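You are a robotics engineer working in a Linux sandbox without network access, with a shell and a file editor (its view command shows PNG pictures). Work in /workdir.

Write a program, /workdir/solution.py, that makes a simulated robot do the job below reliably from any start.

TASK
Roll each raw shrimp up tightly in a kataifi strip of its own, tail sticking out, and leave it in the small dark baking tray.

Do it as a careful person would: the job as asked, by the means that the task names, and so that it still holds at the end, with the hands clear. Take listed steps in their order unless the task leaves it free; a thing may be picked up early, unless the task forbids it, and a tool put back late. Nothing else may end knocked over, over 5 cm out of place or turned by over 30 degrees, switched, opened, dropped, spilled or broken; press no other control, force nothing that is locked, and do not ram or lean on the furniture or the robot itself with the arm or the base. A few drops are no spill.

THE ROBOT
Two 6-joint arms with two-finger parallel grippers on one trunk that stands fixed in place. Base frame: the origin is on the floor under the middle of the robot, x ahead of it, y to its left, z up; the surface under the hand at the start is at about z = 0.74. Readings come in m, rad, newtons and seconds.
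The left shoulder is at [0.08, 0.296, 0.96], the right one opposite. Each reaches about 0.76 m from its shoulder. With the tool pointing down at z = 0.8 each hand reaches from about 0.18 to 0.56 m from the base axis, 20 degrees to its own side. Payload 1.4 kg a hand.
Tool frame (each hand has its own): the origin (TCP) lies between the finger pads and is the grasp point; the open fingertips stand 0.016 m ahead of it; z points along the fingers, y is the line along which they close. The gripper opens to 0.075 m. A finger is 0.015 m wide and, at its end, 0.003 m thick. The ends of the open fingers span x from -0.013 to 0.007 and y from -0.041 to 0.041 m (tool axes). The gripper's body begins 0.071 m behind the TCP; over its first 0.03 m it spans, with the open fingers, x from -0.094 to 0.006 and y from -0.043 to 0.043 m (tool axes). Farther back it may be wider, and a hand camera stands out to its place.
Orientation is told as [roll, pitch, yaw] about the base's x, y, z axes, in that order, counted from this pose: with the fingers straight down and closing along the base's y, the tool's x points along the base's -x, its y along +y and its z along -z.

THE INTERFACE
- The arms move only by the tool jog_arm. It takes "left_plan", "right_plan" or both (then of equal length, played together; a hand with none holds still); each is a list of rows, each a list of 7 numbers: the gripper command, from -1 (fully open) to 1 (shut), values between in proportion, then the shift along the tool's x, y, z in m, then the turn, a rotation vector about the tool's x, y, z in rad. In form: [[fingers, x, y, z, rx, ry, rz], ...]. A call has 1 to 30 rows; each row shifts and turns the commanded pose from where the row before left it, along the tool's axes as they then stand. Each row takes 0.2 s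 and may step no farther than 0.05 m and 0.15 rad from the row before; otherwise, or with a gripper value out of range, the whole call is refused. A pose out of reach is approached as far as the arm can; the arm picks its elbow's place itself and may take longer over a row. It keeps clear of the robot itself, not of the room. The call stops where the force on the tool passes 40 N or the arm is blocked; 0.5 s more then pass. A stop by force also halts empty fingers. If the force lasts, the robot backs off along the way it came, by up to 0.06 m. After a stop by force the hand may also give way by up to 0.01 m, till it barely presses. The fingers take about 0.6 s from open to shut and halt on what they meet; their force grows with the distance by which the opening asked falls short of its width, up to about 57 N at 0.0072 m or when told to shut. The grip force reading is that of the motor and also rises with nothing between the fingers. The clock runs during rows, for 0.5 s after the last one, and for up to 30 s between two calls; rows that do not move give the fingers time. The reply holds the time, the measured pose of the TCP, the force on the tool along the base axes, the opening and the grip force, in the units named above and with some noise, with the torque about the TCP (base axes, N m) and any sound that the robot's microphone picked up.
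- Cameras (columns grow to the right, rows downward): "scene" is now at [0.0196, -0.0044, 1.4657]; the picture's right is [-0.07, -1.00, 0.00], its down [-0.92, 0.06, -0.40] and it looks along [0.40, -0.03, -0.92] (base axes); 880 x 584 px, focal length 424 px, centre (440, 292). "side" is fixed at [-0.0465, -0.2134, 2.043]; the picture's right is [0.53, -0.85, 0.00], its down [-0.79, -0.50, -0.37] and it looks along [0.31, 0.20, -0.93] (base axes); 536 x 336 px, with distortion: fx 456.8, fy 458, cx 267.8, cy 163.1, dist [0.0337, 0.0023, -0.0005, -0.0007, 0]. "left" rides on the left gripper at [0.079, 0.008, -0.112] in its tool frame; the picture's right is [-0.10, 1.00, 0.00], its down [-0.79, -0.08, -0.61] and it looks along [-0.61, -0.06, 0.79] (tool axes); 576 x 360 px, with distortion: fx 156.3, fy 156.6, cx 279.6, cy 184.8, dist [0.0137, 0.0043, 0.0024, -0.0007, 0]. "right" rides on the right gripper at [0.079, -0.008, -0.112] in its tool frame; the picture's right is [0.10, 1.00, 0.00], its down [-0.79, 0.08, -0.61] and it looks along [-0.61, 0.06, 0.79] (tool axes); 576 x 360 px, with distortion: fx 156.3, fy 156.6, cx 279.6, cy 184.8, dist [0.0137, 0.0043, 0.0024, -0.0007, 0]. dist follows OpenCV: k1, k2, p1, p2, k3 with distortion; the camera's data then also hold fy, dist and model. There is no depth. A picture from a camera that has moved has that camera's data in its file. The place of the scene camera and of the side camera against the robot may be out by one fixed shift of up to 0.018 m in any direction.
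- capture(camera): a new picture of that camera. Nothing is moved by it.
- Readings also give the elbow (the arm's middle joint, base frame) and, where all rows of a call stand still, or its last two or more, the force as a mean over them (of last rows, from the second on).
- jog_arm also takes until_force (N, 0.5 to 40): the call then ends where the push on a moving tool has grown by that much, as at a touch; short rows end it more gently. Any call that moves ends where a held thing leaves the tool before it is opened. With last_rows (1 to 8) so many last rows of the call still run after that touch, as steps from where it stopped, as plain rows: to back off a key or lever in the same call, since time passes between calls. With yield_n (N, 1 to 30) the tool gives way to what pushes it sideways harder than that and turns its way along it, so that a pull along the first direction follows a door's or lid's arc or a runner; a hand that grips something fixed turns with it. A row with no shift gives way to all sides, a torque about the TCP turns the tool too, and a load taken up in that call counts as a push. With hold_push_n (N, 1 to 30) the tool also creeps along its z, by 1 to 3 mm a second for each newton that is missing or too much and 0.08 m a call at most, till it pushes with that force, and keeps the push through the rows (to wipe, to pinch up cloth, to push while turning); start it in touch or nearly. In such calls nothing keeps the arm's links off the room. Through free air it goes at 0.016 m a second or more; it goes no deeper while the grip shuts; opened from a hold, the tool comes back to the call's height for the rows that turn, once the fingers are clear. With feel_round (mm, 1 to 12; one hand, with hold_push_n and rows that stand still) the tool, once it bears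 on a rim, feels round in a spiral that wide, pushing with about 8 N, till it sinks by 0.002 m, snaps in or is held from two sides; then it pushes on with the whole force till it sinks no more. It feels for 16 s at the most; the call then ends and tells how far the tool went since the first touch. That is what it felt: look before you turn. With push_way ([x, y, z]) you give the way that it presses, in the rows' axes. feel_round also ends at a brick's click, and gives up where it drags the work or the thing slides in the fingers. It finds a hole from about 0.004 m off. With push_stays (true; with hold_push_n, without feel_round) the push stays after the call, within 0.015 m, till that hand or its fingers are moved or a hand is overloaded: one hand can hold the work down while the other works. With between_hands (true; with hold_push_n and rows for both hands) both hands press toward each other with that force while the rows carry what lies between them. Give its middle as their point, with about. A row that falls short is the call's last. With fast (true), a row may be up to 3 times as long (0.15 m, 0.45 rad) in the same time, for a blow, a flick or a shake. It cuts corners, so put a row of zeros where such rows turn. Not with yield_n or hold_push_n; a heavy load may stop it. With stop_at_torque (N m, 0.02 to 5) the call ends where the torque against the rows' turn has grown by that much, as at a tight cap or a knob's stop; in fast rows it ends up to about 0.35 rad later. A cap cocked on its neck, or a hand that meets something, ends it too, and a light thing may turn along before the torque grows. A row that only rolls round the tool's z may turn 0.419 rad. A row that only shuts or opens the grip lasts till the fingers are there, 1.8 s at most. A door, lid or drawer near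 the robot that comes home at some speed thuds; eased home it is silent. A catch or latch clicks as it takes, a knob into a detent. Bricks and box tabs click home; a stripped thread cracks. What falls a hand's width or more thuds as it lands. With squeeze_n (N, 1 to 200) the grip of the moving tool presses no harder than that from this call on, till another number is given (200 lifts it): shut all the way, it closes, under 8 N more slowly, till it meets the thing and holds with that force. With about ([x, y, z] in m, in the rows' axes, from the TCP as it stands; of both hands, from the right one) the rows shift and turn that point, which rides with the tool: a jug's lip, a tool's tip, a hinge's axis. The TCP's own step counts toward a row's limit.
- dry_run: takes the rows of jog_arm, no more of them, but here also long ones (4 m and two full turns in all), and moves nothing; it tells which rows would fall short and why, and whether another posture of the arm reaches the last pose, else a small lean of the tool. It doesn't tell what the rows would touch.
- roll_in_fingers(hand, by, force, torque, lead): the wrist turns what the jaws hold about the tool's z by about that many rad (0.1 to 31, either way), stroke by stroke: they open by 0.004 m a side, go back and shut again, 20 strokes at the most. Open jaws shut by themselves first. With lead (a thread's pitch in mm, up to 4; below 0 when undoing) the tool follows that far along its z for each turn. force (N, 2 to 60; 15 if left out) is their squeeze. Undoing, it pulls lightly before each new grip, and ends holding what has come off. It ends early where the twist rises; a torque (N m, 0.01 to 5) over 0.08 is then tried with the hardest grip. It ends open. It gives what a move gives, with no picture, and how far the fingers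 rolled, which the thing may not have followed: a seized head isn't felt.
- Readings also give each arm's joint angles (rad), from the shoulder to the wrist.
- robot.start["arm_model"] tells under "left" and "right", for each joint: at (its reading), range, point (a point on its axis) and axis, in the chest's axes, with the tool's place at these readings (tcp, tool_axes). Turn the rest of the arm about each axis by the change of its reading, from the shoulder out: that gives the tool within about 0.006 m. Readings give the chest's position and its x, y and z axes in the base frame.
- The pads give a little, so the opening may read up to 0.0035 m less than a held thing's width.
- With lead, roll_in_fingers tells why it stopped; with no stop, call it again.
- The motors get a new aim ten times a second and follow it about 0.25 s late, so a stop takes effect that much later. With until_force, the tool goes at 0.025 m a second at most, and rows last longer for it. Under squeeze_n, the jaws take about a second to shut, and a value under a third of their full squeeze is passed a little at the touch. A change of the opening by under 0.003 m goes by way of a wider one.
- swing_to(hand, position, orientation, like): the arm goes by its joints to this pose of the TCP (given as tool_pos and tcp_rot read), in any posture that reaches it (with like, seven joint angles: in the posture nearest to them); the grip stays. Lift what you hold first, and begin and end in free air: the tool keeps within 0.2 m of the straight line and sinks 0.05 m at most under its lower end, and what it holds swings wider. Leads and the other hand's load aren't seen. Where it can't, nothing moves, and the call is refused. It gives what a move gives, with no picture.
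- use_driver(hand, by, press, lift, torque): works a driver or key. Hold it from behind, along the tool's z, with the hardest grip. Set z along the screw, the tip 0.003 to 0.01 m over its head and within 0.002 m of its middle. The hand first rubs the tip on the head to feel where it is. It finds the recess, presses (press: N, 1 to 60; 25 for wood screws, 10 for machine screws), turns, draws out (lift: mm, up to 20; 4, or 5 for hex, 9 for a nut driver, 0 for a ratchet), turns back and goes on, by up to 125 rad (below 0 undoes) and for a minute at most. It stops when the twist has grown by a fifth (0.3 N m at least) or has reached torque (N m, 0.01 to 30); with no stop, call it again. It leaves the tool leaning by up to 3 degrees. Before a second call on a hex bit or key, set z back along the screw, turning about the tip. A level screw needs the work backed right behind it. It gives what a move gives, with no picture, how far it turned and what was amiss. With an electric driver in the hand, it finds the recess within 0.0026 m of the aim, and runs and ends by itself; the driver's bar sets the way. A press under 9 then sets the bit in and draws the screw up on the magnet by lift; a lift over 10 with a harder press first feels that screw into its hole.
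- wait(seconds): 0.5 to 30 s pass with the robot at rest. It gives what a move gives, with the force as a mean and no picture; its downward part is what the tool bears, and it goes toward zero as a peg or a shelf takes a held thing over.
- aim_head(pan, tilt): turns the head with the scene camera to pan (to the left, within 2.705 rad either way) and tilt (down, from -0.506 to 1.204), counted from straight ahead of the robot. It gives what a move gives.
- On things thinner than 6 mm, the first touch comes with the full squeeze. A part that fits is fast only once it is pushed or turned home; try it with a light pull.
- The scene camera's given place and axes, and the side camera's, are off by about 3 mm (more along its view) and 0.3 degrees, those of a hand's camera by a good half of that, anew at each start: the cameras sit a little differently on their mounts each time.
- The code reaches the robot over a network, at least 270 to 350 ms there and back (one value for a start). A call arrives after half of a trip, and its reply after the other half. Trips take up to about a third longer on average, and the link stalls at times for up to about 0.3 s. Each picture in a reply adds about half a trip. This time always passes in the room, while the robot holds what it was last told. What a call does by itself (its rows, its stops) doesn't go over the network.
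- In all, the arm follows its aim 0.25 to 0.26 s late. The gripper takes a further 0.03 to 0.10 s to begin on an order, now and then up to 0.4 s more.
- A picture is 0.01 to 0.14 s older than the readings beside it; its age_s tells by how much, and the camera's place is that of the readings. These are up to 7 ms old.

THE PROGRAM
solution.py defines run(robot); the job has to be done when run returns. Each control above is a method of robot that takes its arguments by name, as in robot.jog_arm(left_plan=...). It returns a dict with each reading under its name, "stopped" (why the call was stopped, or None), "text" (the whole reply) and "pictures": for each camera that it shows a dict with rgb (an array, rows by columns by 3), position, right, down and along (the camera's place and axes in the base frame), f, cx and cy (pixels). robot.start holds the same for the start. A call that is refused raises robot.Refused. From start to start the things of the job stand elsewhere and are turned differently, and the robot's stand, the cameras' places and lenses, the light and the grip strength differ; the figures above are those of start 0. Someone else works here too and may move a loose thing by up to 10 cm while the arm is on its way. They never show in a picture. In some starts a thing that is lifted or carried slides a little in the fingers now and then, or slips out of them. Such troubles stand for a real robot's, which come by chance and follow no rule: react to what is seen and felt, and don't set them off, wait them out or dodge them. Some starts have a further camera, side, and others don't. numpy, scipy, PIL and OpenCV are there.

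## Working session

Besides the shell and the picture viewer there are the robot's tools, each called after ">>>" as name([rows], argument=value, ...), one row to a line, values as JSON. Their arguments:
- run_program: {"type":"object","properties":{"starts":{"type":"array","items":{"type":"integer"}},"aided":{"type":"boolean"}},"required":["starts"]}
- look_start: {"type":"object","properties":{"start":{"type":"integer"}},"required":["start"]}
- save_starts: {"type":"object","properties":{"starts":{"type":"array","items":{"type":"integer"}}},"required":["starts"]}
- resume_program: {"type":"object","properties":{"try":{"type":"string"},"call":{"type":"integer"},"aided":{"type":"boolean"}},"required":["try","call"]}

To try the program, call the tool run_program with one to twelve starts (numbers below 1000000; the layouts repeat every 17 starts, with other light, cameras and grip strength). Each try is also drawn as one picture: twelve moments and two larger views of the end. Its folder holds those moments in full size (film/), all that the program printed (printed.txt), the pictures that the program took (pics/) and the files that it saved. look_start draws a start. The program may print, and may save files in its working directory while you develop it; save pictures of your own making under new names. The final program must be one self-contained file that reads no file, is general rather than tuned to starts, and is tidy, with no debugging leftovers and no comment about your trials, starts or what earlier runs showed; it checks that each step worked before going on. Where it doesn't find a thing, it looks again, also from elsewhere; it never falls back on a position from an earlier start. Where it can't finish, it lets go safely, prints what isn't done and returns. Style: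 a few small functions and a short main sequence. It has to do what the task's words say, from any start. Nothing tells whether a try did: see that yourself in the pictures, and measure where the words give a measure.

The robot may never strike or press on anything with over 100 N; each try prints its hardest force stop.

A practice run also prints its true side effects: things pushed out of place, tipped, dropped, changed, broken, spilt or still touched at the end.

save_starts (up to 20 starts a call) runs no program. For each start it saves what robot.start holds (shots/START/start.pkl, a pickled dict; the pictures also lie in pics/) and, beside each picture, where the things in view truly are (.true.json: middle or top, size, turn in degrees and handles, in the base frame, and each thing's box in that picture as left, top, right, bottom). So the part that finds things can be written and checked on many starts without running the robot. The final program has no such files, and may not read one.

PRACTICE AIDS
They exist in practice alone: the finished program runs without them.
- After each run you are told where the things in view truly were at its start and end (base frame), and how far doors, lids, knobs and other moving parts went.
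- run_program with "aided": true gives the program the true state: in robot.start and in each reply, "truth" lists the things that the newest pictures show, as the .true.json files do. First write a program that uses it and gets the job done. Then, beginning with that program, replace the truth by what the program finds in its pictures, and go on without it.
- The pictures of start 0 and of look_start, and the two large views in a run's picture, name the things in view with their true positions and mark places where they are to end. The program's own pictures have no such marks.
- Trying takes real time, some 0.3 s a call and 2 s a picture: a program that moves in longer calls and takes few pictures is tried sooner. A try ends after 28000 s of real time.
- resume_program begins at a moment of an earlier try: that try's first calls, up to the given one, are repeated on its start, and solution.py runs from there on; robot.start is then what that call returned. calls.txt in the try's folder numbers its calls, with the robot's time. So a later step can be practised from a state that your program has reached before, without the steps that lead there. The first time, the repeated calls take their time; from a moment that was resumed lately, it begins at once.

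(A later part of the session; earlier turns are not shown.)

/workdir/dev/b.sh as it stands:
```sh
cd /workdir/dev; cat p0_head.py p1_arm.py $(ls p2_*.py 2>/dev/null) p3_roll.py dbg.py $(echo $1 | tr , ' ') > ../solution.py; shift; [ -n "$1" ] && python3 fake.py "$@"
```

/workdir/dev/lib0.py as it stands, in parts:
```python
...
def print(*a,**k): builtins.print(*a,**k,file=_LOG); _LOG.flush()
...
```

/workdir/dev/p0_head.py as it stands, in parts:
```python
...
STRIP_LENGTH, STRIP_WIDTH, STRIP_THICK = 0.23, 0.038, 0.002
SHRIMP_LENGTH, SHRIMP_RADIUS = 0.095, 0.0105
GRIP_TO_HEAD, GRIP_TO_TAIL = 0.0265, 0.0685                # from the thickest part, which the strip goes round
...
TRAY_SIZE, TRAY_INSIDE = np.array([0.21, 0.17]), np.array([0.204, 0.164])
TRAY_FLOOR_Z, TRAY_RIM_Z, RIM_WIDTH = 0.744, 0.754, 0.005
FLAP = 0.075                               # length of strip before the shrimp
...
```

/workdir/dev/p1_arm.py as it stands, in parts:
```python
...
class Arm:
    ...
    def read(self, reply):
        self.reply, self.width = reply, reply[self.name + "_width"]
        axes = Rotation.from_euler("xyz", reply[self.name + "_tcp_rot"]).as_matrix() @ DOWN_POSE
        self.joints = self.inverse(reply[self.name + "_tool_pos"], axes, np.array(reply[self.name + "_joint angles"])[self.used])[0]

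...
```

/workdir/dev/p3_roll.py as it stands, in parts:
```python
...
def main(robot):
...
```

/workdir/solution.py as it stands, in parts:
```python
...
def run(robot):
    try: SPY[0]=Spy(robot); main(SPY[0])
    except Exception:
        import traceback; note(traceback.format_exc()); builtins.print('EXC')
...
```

View /workdir/runs/058_start161/film.png

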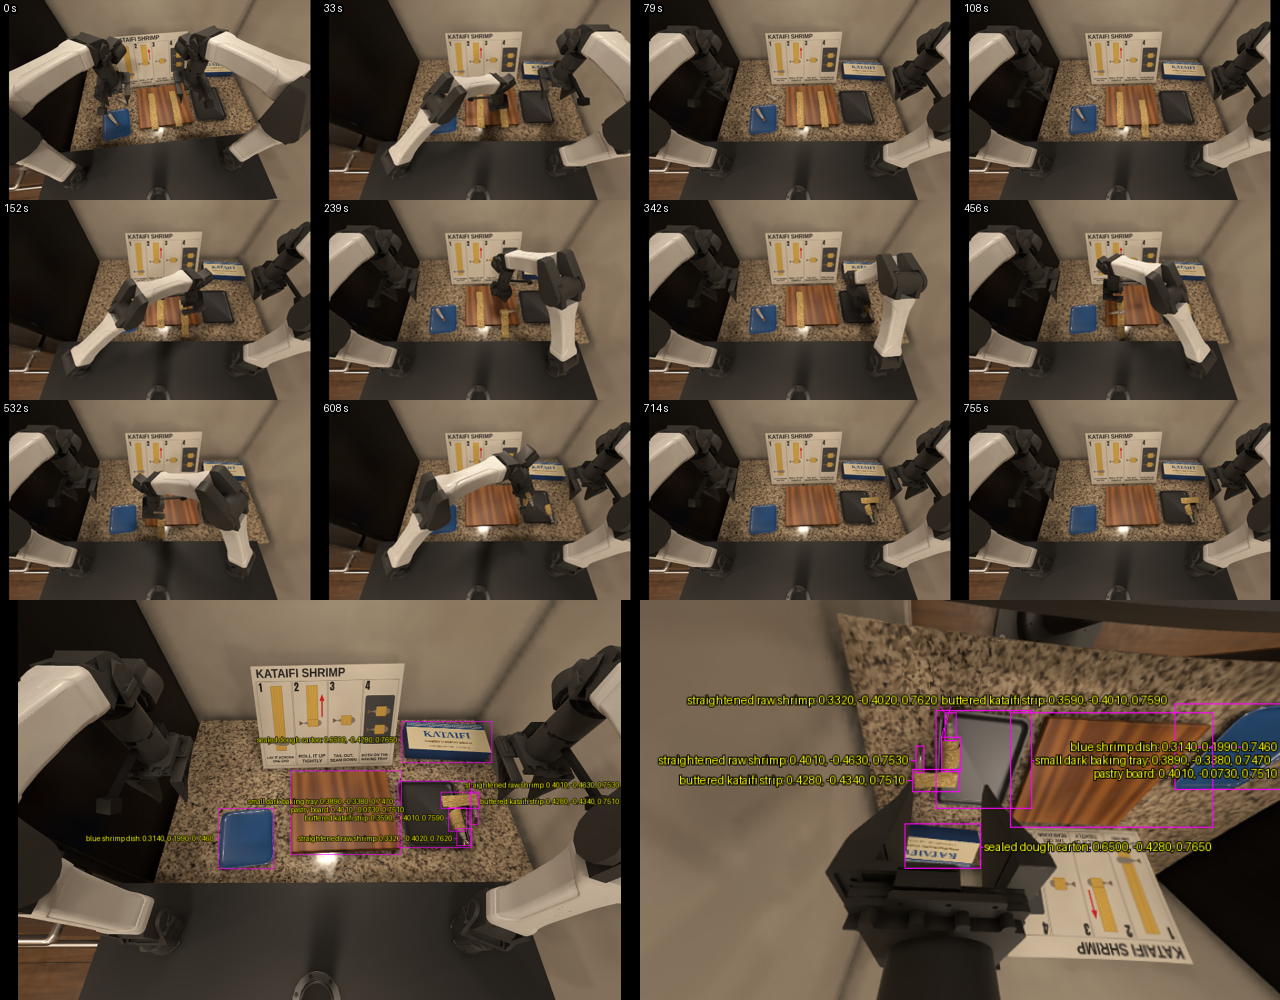

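```bash
cd /workdir; grep -n -B14 -A3 "STOP" runs/058_start161/calls.log | tail -24 | cut -c1-170; sed -n 44,58p runs/058_start161/log.txt | cut -c1-160; grep -l "left the tool" runs/05[2-8]_*/log.txt | wc -l; grep -B1 -A1 "left the tool" runs/05[2-8]_*/log.txt | grep -v "^--" | cut -c1-150 | grep -A2 -E "pinched|rode|pick" | head -60
```

```text
243-630.7 r n5 [349.9 -18.5 773.8] [ 2. 15. 10.] q [ 48.  48.  82.  55. 108.  47.] F [-3. -4.  1.] w4.0 [-15. -36.   0.] 
244-632.1 r n3 [350.1 -18.  771.3] [ 2. 15. 10.] q [ 48.  48.  82.  55. 108.  47.] F [0. 0. 0.] w4.0 [-15. -37.   3.] 
245-633.6 r n3 [350.1 -17.7 769.4] [ 2. 15. 10.] q [ 48.  48.  82.  54. 108.  47.] F [-2. -1.  1.] w4.0 [-15. -37.   5.] 
246-635.1 r n3 [350.2 -17.7 767.5] [ 2. 15. 10.] q [ 48.  49.  82.  54. 108.  47.] F [-1. -2.  1.] w4.0 [-15. -37.   7.] 
247-636.5 r n3 [349.7 -17.4 765.8] [ 2. 15. 10.] q [ 48.  49.  82.  54. 108.  47.] F [1. 1. 3.] w3.8 [-15. -37.   8.] 
248-638.0 r n3 [349.9 -17.3 765.3] [ 2. 15. 10.] q [ 48.  49.  82.  54. 108.  47.] F [-2. -3.  5.] w3.8 [-15. -37.   9.] 
249-639.4 r n3 [350.2 -17.8 764.7] [ 2. 15. 10.] q [ 48.  49.  82.  54. 108.  47.] F [-2. -2. 10.] w3.6 [-15. -37.   9.] 
250-641.3 r n5 [350.7 -19.2 806.5] [ 2. 15. 10.] q [ 48.  45.  79.  61. 108.  47.] F [ 1.  1. -2.] w4.0 [-16. -36. -32.] 
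251-642.9 r n4 [351.7 -47.9 821.4] [ 2. 15. 10.] q [ 45.  39.  86.  59. 108.  43.] F [ 3.  4. -1.] w74.5 [-17.  -7. -47.] 
252-645.5 r n3 [344.7 -54.5 814.2] [ 2. 15. 10.] q [ 45.  38.  90.  56. 108.  43.] F [ 2.  4. -1.] w56.4 [-10.  -0. -40.] 
253-649.6 r n16 [345.3 -55.8 771. ] [ 2. 15. 10.] q [ 45.  42.  94.  48. 108.  43.] F [-3. -4.  2.] w33.4 [-10.  -3.   3.] 
254-651.2 r n2 [345.5 -54.5 771.9] [ 2. 15. 10.] q [ 45.  42.  93.  48. 108.  43.] F [-1. -2.  2.] w27.2 [-10.  -5.   2.] 
255-654.5 r n12 [346.  -81.4 933. ] [ 2. 15. 10.] q [ 42.  28.  78.  78. 108.  40.] F [-1. -1. -3.] w27.0 [-13.  -2.   2.] 
256-658.1 r n14 [ 433.6 -439.8  926.2] [-1. -0. 10.] q [-21.  28.  77.  66.  87. -18.] F [-4.  2. -2.] w27.0 [-11.  -3.   4.] 
257:660.0 r n21 [ 439.3 -414.8  898.8] [-1. -9. 11.] q [-21.  31.  80.  63.  78. -17.] F [ 0. -0. -2.] w16.5 STOP
258-667.0 r n30 [ 436.  -336.8  824.8] [ -1. -26.  10.] q [-18.  35.  94.  49.  63. -13.] F [-4.  0. -0.] w0.0 [-83. -63. -63.] 
259-673.2 r n27 [ 438.8 -266.9  760.7] [ -2. -41.  10.] q [-14.  45. 101.  33.  49.  -7.] F [-1.  0.  2.] w0.0 
260-674.6 r n2 [ 438.8 -266.5  760.6] [ -2. -41.  10.] q [-14.  45. 101.  33.  49.  -7.] F [-1. -1.  0.] w8.0 
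pinch floor 1.0
REJECT W2.7 w3 tip13,4 s94,7,13 y1 a86 r81 o-2 L139,2,-16
raised w30 tip4,31 s94,7,13 y1 a82 r76 o1 L139,2,-16
again [-4.  0.] 0.0
pinch floor 0.9
REJECT W2.7 w3 tip16,4 s85,9,13 y1 a88 r67 o-1 L138,2,-16
raised w30 tip7,30 s84,9,13 y1 a85 r59 o3 L139,2,-16
again [0. 1.] 3.0
pinch floor 3.1
held right -11 5 over0 W5.1 w5 tip17,6 s70,8,13 y1 a89 r50 o2 L138,2,-16
wrapped 40 W4.6 S0 w5 tip101,46 s90,8,12 y0 a208 r44 o6 L118,2,-16
folded w75 tip84,60 s90,8,12 y0 a281 r36 o11 L118,2,-16
tray floor -1.5
carry left [-15. -15. -35. -10.  10.] floor -0.2
pinched w25 tip5,8 s11,9,14 y1 a284 r27 o9 L114,0,-16
13
runs/052_start70/log.txt:pick left [15.  0. 10.] floor 0.5 z6.3 w20.7 STOP left stopped in row 7 (left hand): the held thing left the tool; the comman
runs/052_start70/log.txt-w1.7
runs/052_start70/log.txt-  rode 22 w31 tip21,13 s24,-33,12 y3 a33 r9 o20 L127,-38,13
runs/052_start70/log.txt:STOP right stopped in row 2 (right hand): the held thing left the tool; the commanded pose is now the []
runs/052_start70/log.txt-MISSED 10
--
runs/052_start79/log.txt:pick left [-65.   0.  15.] floor -5.0 z6.8 w20.5 STOP left stopped in row 7 (left hand): the held thing left the tool; the co
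runs/052_start79/log.txt-w0.0
runs/052_start80/log.txt-lane [[13.0, 5.0, 1.0], [206.0, 3.0, -50.0]] t109
runs/052_start80/log.txt:pick left [55.  0. 10.] floor -4.4 z7.2 w20.4 STOP left stopped in row 7 (left hand): the held thing left the tool; the comma
runs/052_start80/log.txt-w0.0
runs/053_start28/log.txt-lane [[5.0, -8.0, 1.0], [226.0, -7.0, -30.0]] t284
runs/053_start28/log.txt:pick left [17.  0. 10.] floor 4.3 z5.6 w20.5 STOP left stopped in row 7 (left hand): the held thing left the tool; the comman
runs/053_start28/log.txt-w0.0
runs/053_start28/log.txt:pick left [17.  0. 10.] floor 3.1 z6.1 w21.1 STOP left stopped in row 7 (left hand): the held thing left the tool; the comman
runs/053_start28/log.txt-w0.0
runs/054_start104/log.txt-z1.6 F5 s5,6,11.0 n230 | z49.6 F-1 s5,8,10.0 n230
runs/054_start104/log.txt:pick right [ 0.  0. 10.] floor 1.0 z5.5 w20.7 STOP right stopped in row 7 (right hand): the held thing left the tool; the co
runs/054_start104/log.txt-w0.0
runs/054_start107/log.txt-laid [74. 11.] w75 tip68,61 s74,-3,12 y0 a81 r73 o-5 L156,-7,-1
runs/054_start107/log.txt:pick right [78.  0. 10.] floor -1.0 z5.6 w20.1 STOP right stopped in row 7 (right hand): the held thing left the tool; the c
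runs/054_start107/log.txt-w0.0
runs/054_start107/log.txt-lane [[-2.0, -4.0, 1.0], [228.0, -0.0, -1.0]] t421
runs/054_start107/log.txt:pick left [-43.   0.  10.] floor -1.6 z6.5 w20.6 STOP left stopped in row 7 (left hand): the held thing left the tool; the c
runs/054_start107/log.txt-w0.0
runs/054_start107/log.txt-laid [75. -0.] w75 tip72,61 s74,-5,12 y-1 a81 r74 o2 L157,5,-1
runs/054_start107/log.txt:pick left [-103.    0.   10.] floor -1.0 z6.0 w20.6 STOP left stopped in row 7 (left hand): the held thing left the tool; th
runs/054_start107/log.txt-w0.0
runs/054_start108/log.txt-pick left [80.  0. 15.] floor -0.4 z8.3 w23.0 w0.5
runs/054_start108/log.txt:pick left [82.  0. 15.] floor -1.5 z6.7 w20.5 STOP left stopped in row 7 (left hand): the held thing left the tool; the comm
runs/054_start108/log.txt-w10.0
runs/055_start112/log.txt-cal right 471 [-0.6 -0.1  0.2  1.9 -2.1 -1.6] [ 8.3 -2.6  0.1] high 1.3 [0.23 0.33 4.35]
--
runs/058_start158/log.txt-pick left [-43.   0.  10.] floor -2.1 z5.4 w20.6 w20.6
runs/058_start158/log.txt:STOP left stopped in row 1 (left hand): the held thing left the tool; the commanded pose is now the  []
runs/058_start158/log.txt-pick left [-28.   0.  10.] floor -1.5 z5.4 w20.6 w20.6
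runs/058_start161/log.txt-pinched w27 tip4,9 s9,-9,11 y0 a281 r24 o13 L125,-5,1
runs/058_start161/log.txt:STOP right stopped in row 6 (right hand): the held thing left the tool; the commanded pose is now the []
runs/058_start161/log.txt-over w16 tip148,156 s134,-91,19 y8 a308 r15 o-8 L-5,27,3
--
runs/058_start169/log.txt:pick left [-71.   0.  10.] floor -6.5 z8.2 w20.8 STOP left stopped in row 7 (left hand): the held thing left the tool; the c
runs/058_start169/log.txt-w0.0
```

```bash
cd /workdir/dev; cat > t.sh <<'E'
cd /workdir/dev; cat p0_head.py p1_arm.py p2_see.py p3_roll.py | grep -v '#DBG' | sed 's/^def main(robot):/def run(robot):/' > ../solution.py
python3 -m pyflakes ../solution.py 2>/dev/null; python3 - <<'P'
import re,ast
s=open('/workdir/solution.py').read(); t=ast.parse(s)
names=set()
for n in ast.walk(t):
    if isinstance(n,(ast.FunctionDef,ast.ClassDef)): names.add(n.name)
for n in t.body:
    if isinstance(n,ast.Assign):
        for x in ast.walk(n.targets[0]):
            if isinstance(x,ast.Name): names.add(x.id)
print('unused:',[n for n in names if len(re.findall(r'\b'+n+r'\b',s))<2])
print(len(s.split('\n')),'lines; longest',max(map(len,s.split('\n'))))
P
E
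sh t.sh; cat fake.py | head -70; cat stub.py; sh b.sh v3.py,stub.py $(seq 0 16) 2>&1 | tail -40
```

```text
unused: ['SHRIMP_LENGTH', 'RIM_WIDTH']
1235 lines; longest 145
"""kinematic stand-in for the robot: catches slips of the pen before a real run"""
import pickle,sys,json,glob,os,numpy as np
from scipy.spatial.transform import Rotation as Rot
sys.path.insert(0,'/workdir/dev'); from lib0 import Kin,rot,rv,rpy_of
class Fake:
    is_fake=True
    class Refused(Exception): pass
    def __init__(s,n):
        s.start=pickle.load(open(f'/workdir/shots/{n}/start.pkl','rb')); T={}
        for f in glob.glob(f'/workdir/shots/{n}/pics/*.true.json'):
            for t in json.load(open(f))['things']: T[(t['name'],tuple(t.get('centre',t.get('top'))))]=t
        s.start['truth']=list(T.values()); s.st=dict(s.start); s.t=0; s.bad=[]
        s.K={h:Kin(s.start['arm_model'][h],np.array(s.start['chest position'])) for h in('left','right')}
        s.c={h:(np.array(s.start[h+'_tool_pos']),rot(s.start[h+'_tcp_rot'])) for h in s.K}
    def jog_arm(s,left_plan=None,right_plan=None,**kw):
        for h,pl in(('left',left_plan),('right',right_plan)):
            if pl is None: continue
            assert 1<=len(pl)<=30; p,R=s.c[h]; q=s.st[h+'_joint angles']
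            for r in pl:
                assert -1<=r[0]<=1 and np.linalg.norm(r[1:4])<=(0.15 if kw.get("fast") else 0.05) and np.linalg.norm(r[4:])<=0.15,r
                p=p+R@r[1:4]; R=R@rv(r[4:]); q,e=s.K[h].ik(p,R,q)
                if e>1e-3: s.bad.append((h,np.round(p,2).tolist(),round(e*1000)))
            s.c[h]=p,R; s.st.update({h+'_joint angles':list(q),h+'_tool_pos':list(p),h+'_tcp_rot':list(rpy_of(R)),h+'_width':max(0.030 if r[0]==1 else 0.003,(1-r[0])/2*0.075)}); s.t+=0.2*len(pl)+0.8
        s.st.update({h+'_wrist_force':[0,0,20*(s.c[h][0][2]<0.778)] for h in s.c}); s.st['time_s']=s.t; s.st['text']=''; return dict(s.st)
    def capture(s,camera):
        c=dict(s.start['pictures'][camera])
        if camera in s.c:
            p0,R0=np.array(s.start[camera+'_tool_pos']),rot(s.start[camera+'_tcp_rot']); p,R=s.c[camera]; Q=R@R0.T
            c['position']=p+Q@(c['position']-p0)
            for k in('right','down','along'): c[k]=Q@c[k]
        return {'pictures':{camera:c},'truth':s.start['truth'],'text':'','stopped':None}
    def aim_head(s,**k): return dict(s.st)
    def wait(s,**k): return dict(s.st)
if __name__=='__main__':
    os.makedirs('/tmp/f',exist_ok=True); os.chdir('/tmp/f')
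    for n in sys.argv[1:]:
        g={}; exec(open('/workdir/solution.py').read(),g); r=Fake(int(n)); g['run'](r); print("==",n,"time",round(r.t),"|".join(l.strip() for l in open("log.txt") if any(k in l for k in ("FAR","draw ","wrapped","held","pick","carry","STUCK","Error","File"))).replace(" floor","").replace("  "," ")[:600].replace(' 0.0','').replace(' w20.0','').replace('.','').replace('pick','p').replace('carry','c').replace('right','R').replace('left','L'),len(r.bad) or '',max(r.bad,key=lambda b:b[2],default=''))
def find_board(view):
    bd=things(SPY[0],'board')[0]; return Frame([*bd['centre'][:2],BOARD_Z],wrapped(rad(bd['yaw']+90),np.pi))
_S=[]
def find_strips(view,board):
    if not _S: _S.extend(sorted([Lane([*k.mean(0)[:2],BOARD_Z],np.arctan2(*(k[1]-k[0])[1::-1])) for k in {tuple(strip_ends(s).mean(0).round(2)):strip_ends(s) for s in things(SPY[0],'strip')}.values()],key=lambda s:s.point[1]))
    return list(_S)
_rs=ready_strip
def ready_strip(bench):
    r=_rs(bench); _S.pop(0); return r
def find_tray(view,board):
    t=things(SPY[0],'tray')[0]; return Frame([*t.get('centre',t.get('top'))[:2],TRAY_FLOOR_Z],wrapped(rad(t['yaw']+90),np.pi))
_used=[]
def find_bare_shrimps(view,board):
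    c=sorted(things(SPY[0],'raw'),key=lambda t:t['centre'][0])[len(_used)%2:]; _used.append(1)
    return [(0.7,Frame([*grip_point(t)[:2],COUNTER_Z+0.003],rad(t['yaw']))) for t in c]
def find_shrimp(view,near,swing): return near
def find_end(view,lane,reach=0): return Lane(lane.at(max(reach-0.03,0)),lane.yaw)
def find_roll(view,near,radius):
    r=Lane(near.point,near.yaw); _N[0]+=1; r.loose=0.05*(_N[0]%3); r.aside=0; return r
def find_wall(view,wall,middle): return wall
def strip_white(view,strips): return np.zeros(3)
Arm.learn_from=lambda a,v,b: (a.sightings.append((a.joints,v)),100)[1]
_cal=calibrate
def calibrate(arm,board,strips):
    r=_cal(arm,board,strips); g=np.random.default_rng(int(board.point[0]*1e4)+arm.side+int(os.environ.get('SEED',0)))
    if os.environ.get('SEED'): arm.error[3:6]=rad(g.choice([-6,6],3)); arm.error[6:8]=g.normal(0,0.004,2)
    return r
== 3 time 722 p L [-41  0 -5] z75 w300 z96 w300 z116 w300 z136 w300 w380|p L [-84  0 10] z81 w300 z102 w300 z122 w300 z142 w300 w320|p L [-41  0 -5] z78 w300 z98 w300 z118 w300 z139 w300 w380|p L [-84  0 10] z82 w300 z103 w300 z123 w300 z144 w300 w320|p L [-41  0 -5] z78 w300 z99 w300 z119 w300 z139 w300 w380|p L [-84  0 10] z82 w300 z104 w300 z124 w300 z144 w300 w320|p L [-41  0 -5] z78 w300 z99 w300 z119 w300 z139 w300 w380|p L [-84  0 10] z  
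Not done: roll 1, since the shrimp will not lie across its strip
Not done: roll 2, since the shrimp will not lie across its strip
== 4 time 748 p L [-66  0 10] z79 w300 z101 w300 z121 w300 z141 w300 w380|p L [90 0 10] z86 w300 z108 w300 z128 w300 z148 w300 w320|p L [-66  0 10] z82 w300 z104 w300 z124 w300 z144 w300 w380|p L [90 0 10] z88 w300 z109 w300 z129 w300 z149 w300 w320|p L [-66  0 10] z82 w300 z104 w300 z124 w300 z144 w300 w380|p L [90 0 10] z88 w300 z110 w300 z130 w300 z150 w300 w320|p L [-66  0 10] z83 w300 z104 w300 z124 w300 z145 w300 w380|p L [90 0 10] z88   
Not done: roll 1, since the shrimp will not lie across its strip
Not done: roll 2, since the shrimp will not lie across its strip
== 5 time 739 p L [-42  0 10] z81 w300 z103 w300 z123 w300 z143 w300 w380|p L [73 0 10] z88 w300 z109 w300 z129 w300 z149 w300 w320|p L [-42  0 10] z84 w300 z106 w300 z126 w300 z146 w300 w380|p L [73 0 10] z90 w300 z111 w300 z131 w300 z151 w300 w320|p L [-42  0 10] z84 w300 z107 w300 z127 w300 z147 w300 w380|p L [73 0 10] z90 w300 z111 w300 z131 w300 z151 w300 w320|p L [-42  0 10] z84 w300 z107 w300 z127 w300 z147 w300 w380|p L [73 0 10] z90   
Not done: roll 1, since the shrimp will not lie across its strip
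Not done: roll 2, since the shrimp will not lie across its strip
== 6 time 832 draw R by 73 W30 [-30 92 30  5]|p L [86 0 10] z81 w300 z103 w300 z123 w300 z143 w300 w380|p L [80 0 10] z84 w300 z106 w300 z126 w300 z146 w300 w320|p L [86 0 10] z84 w300 z106 w300 z126 w300 z146 w300 w380|p L [80 0 10] z85 w300 z107 w300 z128 w300 z148 w300 w320|p L [86 0 10] z85 w300 z107 w300 z127 w300 z147 w300 w380|p L [80 0 10] z86 w300 z108 w300 z128 w300 z148 w300 w320|p L [86 0 10] z85 w300 z107 w300 z127 w300 z147 w300 w380  
Not done: roll 1, since the shrimp will not lie across its strip
Not done: roll 2, since the shrimp will not lie across its strip
== 7 time 739 draw R by 110 W30 [-30 86 30  5]|p L [-45  0 10] z78 w300 z99 w300 z119 w300 z139 w300 w380|p L [22 0 10] z83 w300 z106 w300 z126 w300 z146 w300 w320|p L [-45  0 10] z80 w300 z102 w300 z122 w300 z142 w300 w380|p L [22 0 10] z85 w300 z107 w300 z127 w300 z147 w300 w320|p L [-45  0 10] z81 w300 z102 w300 z122 w300 z142 w300 w380|p L [22 0 10] z85 w300 z107 w300 z127 w300 z147 w300 w320|p L [-45  0 10] z81 w300 z102 w300 z123 w300 z143 w30  
Not done: roll 1, since the shrimp will not lie across its strip
Not done: roll 2, since the shrimp will not lie across its strip
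== 8 time 771 draw R by 57 W30 [-18 92 18  5]|p L [37 0 10] z77 w300 z98 w300 z118 w300 z138 w300 w380|p L [58 0 10] z83 w300 z105 w300 z125 w300 z145 w300 w320|p L [37 0 10] z80 w300 z101 w300 z121 w300 z141 w300 w380|p L [58 0 10] z85 w300 z107 w300 z127 w300 z147 w300 w320|p L [37 0 10] z80 w300 z102 w300 z122 w300 z142 w300 w380|p L [58 0 10] z85 w300 z107 w300 z127 w300 z147 w300 w320|p L [37 0 10] z80 w300 z102 w300 z122 w300 z142 w300 w380|  
Not done: roll 1, since the shrimp will not lie across its strip
Not done: roll 2, since the shrimp will not lie across its strip
== 9 time 834 draw R by 58 W30 [-18 91 18  5]|p L [89 0 10] z71 w300 z91 w300 z111 w300 z131 w300 w380|p L [84 0 10] z91 w300 z111 w300 z131 w300 z151 w300 w320|p L [89 0 10] z74 w300 z94 w300 z114 w300 z134 w300 w380|p L [84 0 10] z93 w300 z113 w300 z133 w300 z153 w300 w320|p L [89 0 10] z74 w300 z94 w300 z114 w300 z134 w300 w380|p L [84 0 10] z94 w300 z114 w300 z134 w300 z154 w300 w320|p L [89 0 10] z74 w300 z94 w300 z114 w300 z135 w300 w380|pic  
Not done: roll 1, since the shrimp will not lie across its strip
Not done: roll 2, since the shrimp will not lie across its strip
== 10 time 730 p L [-62  0 10] z75 w300 z95 w300 z115 w300 z136 w300 w380|p L [73 0 10] z91 w300 z111 w300 z131 w300 z151 w300 w320|p L [-62  0 10] z77 w300 z98 w300 z118 w300 z138 w300 w380|p L [73 0 10] z93 w300 z113 w300 z133 w300 z153 w300 w320|p L [-62  0 10] z78 w300 z98 w300 z118 w300 z138 w300 w380|p L [73 0 10] z93 w300 z113 w300 z133 w300 z153 w300 w320|p L [-62  0 10] z78 w300 z98 w300 z118 w300 z138 w300 w380|p L [73 0 10] z93 w30  
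Not done: roll 1, since the shrimp will not lie across its strip
Not done: roll 2, since the shrimp will not lie across its strip
== 11 time 740 draw R by 94 W30 [-30 100 30  5]|p L [-66  0 10] z77 w300 z97 w300 z118 w300 z138 w300 w380|p L [19 0 10] z83 w300 z105 w300 z125 w300 z145 w300 w320|p L [-66  0 10] z78 w300 z99 w300 z119 w300 z139 w300 w380|p L [19 0 10] z84 w300 z106 w300 z126 w300 z147 w300 w320|p L [-66  0 10] z79 w300 z99 w300 z120 w300 z140 w300 w380|p L [19 0 10] z84 w300 z107 w300 z127 w300 z147 w300 w320|p L [-66  0 10] z79 w300 z100 w300 z120 w300 z140 w300  
Not done: roll 1, since the shrimp will not lie across its strip
Not done: roll 2, since the shrimp will not lie across its strip
== 12 time 810 draw L by 97 W30 [-30 -90 -30  5]|p L [84 0 10] z81 w300 z102 w300 z123 w300 z143 w300 w380|p L [56 0 10] z87 w300 z109 w300 z129 w300 z149 w300 w320|p L [84 0 10] z82 w300 z104 w300 z124 w300 z144 w300 w380|p L [56 0 10] z88 w300 z110 w300 z130 w300 z150 w300 w320|p L [84 0 10] z82 w300 z104 w300 z124 w300 z144 w300 w380|p L [56 0 10] z88 w300 z110 w300 z130 w300 z150 w300 w320|p L [84 0 10] z82 w300 z104 w300 z124 w300 z144 w300 w38  
Not done: roll 1, since the shrimp will not lie across its strip
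Not done: roll 2, since the shrimp will not lie across its strip
== 13 time 713 p L [-42  0 10] z76 w300 z97 w300 z117 w300 z137 w300 w380|p L [-85  0 10] z82 w300 z104 w300 z124 w300 z144 w300 w320|p L [-42  0 10] z79 w300 z100 w300 z120 w300 z140 w300 w380|p L [-85  0 10] z84 w300 z106 w300 z126 w300 z146 w300 w320|p L [-42  0 10] z79 w300 z101 w300 z121 w300 z141 w300 w380|p L [-85  0 10] z84 w300 z106 w300 z126 w300 z146 w300 w320|p L [-42  0 10] z79 w300 z101 w300 z121 w300 z141 w300 w380|p L [-85  0 10] 0  
Not done: roll 1, since the shrimp will not lie across its strip
Not done: roll 2, since the shrimp will not lie across its strip
== 14 time 716 p L [-36  0 10] z78 w300 z99 w300 z119 w300 z139 w300 w380|p L [-67  0 10] z82 w300 z104 w300 z124 w300 z144 w300 w320|p L [-36  0 10] z80 w300 z102 w300 z122 w300 z142 w300 w380|p L [-67  0 10] z84 w300 z106 w300 z126 w300 z146 w300 w320|p L [-36  0 10] z81 w300 z102 w300 z123 w300 z143 w300 w380|p L [-67  0 10] z84 w300 z106 w300 z126 w300 z146 w300 w320|p L [-36  0 10] z81 w300 z103 w300 z123 w300 z143 w300 w380|p L [-67  0 10] 0  
Not done: roll 1, since the shrimp will not lie across its strip
Not done: roll 2, since the shrimp will not lie across its strip
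== 15 time 771 draw R by 108 W30 [-30 92 30  5]|p L [48 0 10] z80 w300 z102 w300 z122 w300 z142 w300 w380|p L [66 10 15] z90 w300 z109 w300 z129 w300 z149 w300 w320|p L [48 0 10] z83 w300 z105 w300 z125 w300 z145 w300 w380|p L [66 10 15] z92 w300 z111 w300 z131 w300 z151 w300 w320|p L [48 0 10] z84 w300 z106 w300 z126 w300 z146 w300 w380|p L [66 10 15] z92 w300 z112 w300 z132 w300 z152 w300 w320|p L [48 0 10] z84 w300 z106 w300 z126 w300 z146 w300 w  
Not done: roll 1, since the shrimp will not lie across its strip
Not done: roll 2, since the shrimp will not lie across its strip
== 16 time 725 p L [-79  0 10] z70 w300 z90 w300 z110 w300 z130 w300 w380|p L [-69  0 10] z85 w300 z108 w300 z128 w300 z148 w300 w320|p L [-79  0 10] z71 w300 z91 w300 z111 w300 z132 w300 w380|p L [-69  0 10] z87 w300 z109 w300 z129 w300 z149 w300 w320|p L [-79  0 10] z71 w300 z92 w300 z112 w300 z132 w300 w380|p L [-69  0 10] z87 w300 z109 w300 z129 w300 z149 w300 w320|p L [-79  0 10] z72 w300 z92 w300 z112 w300 z132 w300 w380|p L [-69  0 10] z  
```

```bash
cd /workdir/dev; sed -i 's/max(0.030 if r\[0\]==1 else 0.003/max(0.021 if r[0]==1 else 0.003/' fake.py; sed -i 's/^SHRIMP_LENGTH, SHRIMP_RADIUS = 0.095, 0.0105/SHRIMP_RADIUS = 0.0105/; s/^TRAY_FLOOR_Z, TRAY_RIM_Z, RIM_WIDTH = 0.744, 0.754, 0.005/TRAY_FLOOR_Z, TRAY_RIM_Z = 0.744, 0.754/' p0_head.py; sh b.sh v3.py,stub.py $(seq 0 16) 2>&1 | grep -v "has not wound" | sed -E 's/ z[0-9]+ w210 w210//g; s/\|held[^|]*\|wrapped[^|]*//g' | cut -c1-330
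```

```text
(no output)
```

```bash
cd /workdir/dev; sh b.sh v3.py,stub.py 0 2>&1 | cut -c1-600 | head; tail -5 /tmp/f/log.txt
```

```text
Not done: roll 1, since the strip has not wound round its shrimp
Not done: roll 2, since the strip has not wound round its shrimp
== 0 time 386 p L [-34  0 10] z75 w210 w210|p R [-1 0 10] 10 z49 w210 w210|held R -6 0 over0 W30|wrapped 40 W30 S0|c R [-15  0  0 42 10]|STUCK the strip has not wound round its shrimp|p L [-76  0 10] z81 w210 w210|p L [-1 0 10] 10 z48 w210 w210|held L -6 0 over0 W30|wrapped 40 W30 S0|c L [-15 -15 -35 -10 10]|c R [-15  0  0 42 10]|STUCK the strip has not wound round its shrimp  
c w+0 s12,-0 l100 r11.5
  rode 18
  back
c w+0 s12,-0 l0 r11.5
STUCK the strip has not wound round its shrimp
```

```bash
cd /workdir/dev; sh b.sh v3.py,stub.py $(seq 0 16) 2>&1 | grep -v "^Not done.*has not wound" | sed -E 's/ z[0-9]+ w210 w210//g; s/\|held[^|]*\|wrapped[^|]*//g; s/\|STUCK the strip has not wound round its shrimp/ ##/g' | cut -c1-330
```

```text
== 0 time 386 p L [-34  0 10]|p R [-1 0 10] 10|c R [-15  0  0 42 10] ##|p L [-76  0 10]|p L [-1 0 10] 10|c L [-15 -15 -35 -10 10]|c R [-15  0  0 42 10] ##  
== 1 time 434 draw R by 108 W30 [-30 91 30  5]|p L [-88  0 10]|p R [ 1 0 10] 10|c R [-15  0  0 42 10] ##|draw L by 109 W30 [-30 -89 -30  5]|p L [46 0 10]|p L [ 1 0 10] 10|c L [-10  0 -35 -10 10]|c R [ 0 0 0 42 15] ##  
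== 2 time 439 draw R by 109 W30 [-30 87 30  5]|p L [17 0 10]|p R [-3 0 10] 10|c R [-15 -15  0 42 10] ##|draw R by 109 W30 [-30 88 30  5]|p L [44 10 30]|p R [-3 0 10] 10|c L [ -5  0 -35 -10 20]|c R [-15  0 -35 28 10] ##  
== 3 time 386 p L [-41  0 -5]|p R [-5 0 10] 10|c R [-15 -15  0 42 10] ##|p L [-84  0 10]|p L [-5 0 10] 10|c L [-15  0 -20 -10 10]|c R [-15  0  0 42 10] ##  
== 4 time 389 p L [-66  0 10]|p R [-3 0 10] 10|c R [-15  0  0 42 10] ##|p L [-90  0 10]|p L [-3 0 10] 10|c L [-15  0 -20 -10 10]|c R [-15  0  0 42 10] ##  
== 5 time 411 p L [-42  0 10]|p R [-10  0 10] 10|c R [-15 -15  0 42 10] ##|draw L by 65 W30 [-30 -99 -30  5]|p L [73 0 10]|p L [-10  0 10] 10|c L [-15  0 -35 -10 10]|c R [-15  0  0 42 10] ##  
== 6 time 440 draw R by 73 W30 [-30 92 30  5]|p L [86 0 10]|p R [ 2 0 10] 10|c R [-15 -15  0 42 10] ##|draw R by 68 W30 [-24 92 24  5]|p L [80 0 10]|p R [ 2 0 10] 10|c L [-15  0 -35 -10 10]|c R [-15 -15  0 42 10] ##  
== 7 time 437 draw R by 110 W30 [-30 86 30  5]|p L [-45  0 10]|p R [-5 0 10] 10|c R [-15 -15  0 42 10] ##|draw R by 109 W30 [-30 86 30  5]|p L [22 0 10]|p R [-5 0 10] 10|c L [-15  0 -35 -10 15]|c R [-15  0 -35 28 10] ##  
== 8 time 435 draw R by 57 W30 [-18 92 18  5]|p L [37 0 10]|p R [ 2 0 10] 10|c R [-15 -15  0 42 10] ##|draw R by 53 W30 [-14 92 14  5]|p L [58 0 10]|p R [ 2 0 10] 10|c L [-15  0 -35 -10 10]|c R [-15 -15  0 42 10] ##  
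== 9 time 438 draw R by 58 W30 [-18 91 18  5]|p L [89 0 10]|p R [ 0 0 10] 10|c R [-15 -15  0 42 10] ##|draw R by 57 W30 [-18 91 18  5]|p L [84 0 10]|p R [ 0 0 10] 10|c L [-15  0 -35 -10 10]|c R [-15 -15  0 42 10] ##  
== 10 time 388 p L [-62  0 10]|p R [ 4 0 10] 10|c R [-15 -15  0 42 10] ##|p L [73 0 10]|p L [ 4 0 10] 10|c L [-15  0 -35 -10 10]|c R [-15 -15  0 42 10] ##  
== 11 time 440 draw R by 94 W30 [-30 100 30  5]|p L [-66  0 10]|p R [10 0 10] 10|c R [-15 -15  0 42 10] ##|draw R by 72 W30 [-30 101 30  5]|p L [19 0 10]|p R [10 0 10] 10|c L [-15 -15 -35 -10 10]|c R [-15 -15  0 42 10] ##  
== 12 time 427 draw L by 97 W30 [-30 -90 -30  5]|p L [84 0 10]|p L [-1 0 10] 10|c R [-10  0  0 42 10] ##|draw L by 98 W30 [-30 -90 -30  5]|p L [56 0 10]|p L [-1 0 10] 10|c L [-15 -15 -20 -10 10]|c R [ 0 0 0 42 10] ##  
== 13 time 378 p L [-42  0 10]|p L [-2 0 10] 10|c R [ 0 20 0 42 10] ##|p L [-85  0 10]|p L [-2 0 10] 10|c L [-15  0 -20 -10 10]|c R [-5 0 0 42 10] ##  
== 14 time 391 p L [-36  0 10]|p R [ 4 0 10] 10|c R [-15  0  0 42 10] ##|p L [-67  0 10]|p L [ 4 0 10] 10|c L [-15 -15 -35 -10 10]|c R [-15 -15  0 42 10] ##  
== 15 time 434 draw R by 108 W30 [-30 92 30  5]|p L [48 0 10]|p R [ 2 0 10] 10|c R [-15 -15  0 42 10] ##|draw L by 109 W30 [-30 -88 -30  5]|p L [66 10 15]|p L [ 2 0 10] 10|c L [-15 -15 -35 -10 10]|c R [-15  0 -20 42 15] ##  
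== 16 time 389 p L [-79  0 10]|p R [-1 0 10] 10|c R [-15 -15  0 42 10] ##|p L [-69  0 10]|p L [-1 0 10] 10|c L [-15 -15 -35 -10 10]|c R [-15  0  0 42 10] ##  
```

```bash
cd /workdir/dev; sh t.sh; grep -n "note(\|tell(\|DBG\|V(" ../solution.py
```

```text
unused: []
1235 lines; longest 145
```

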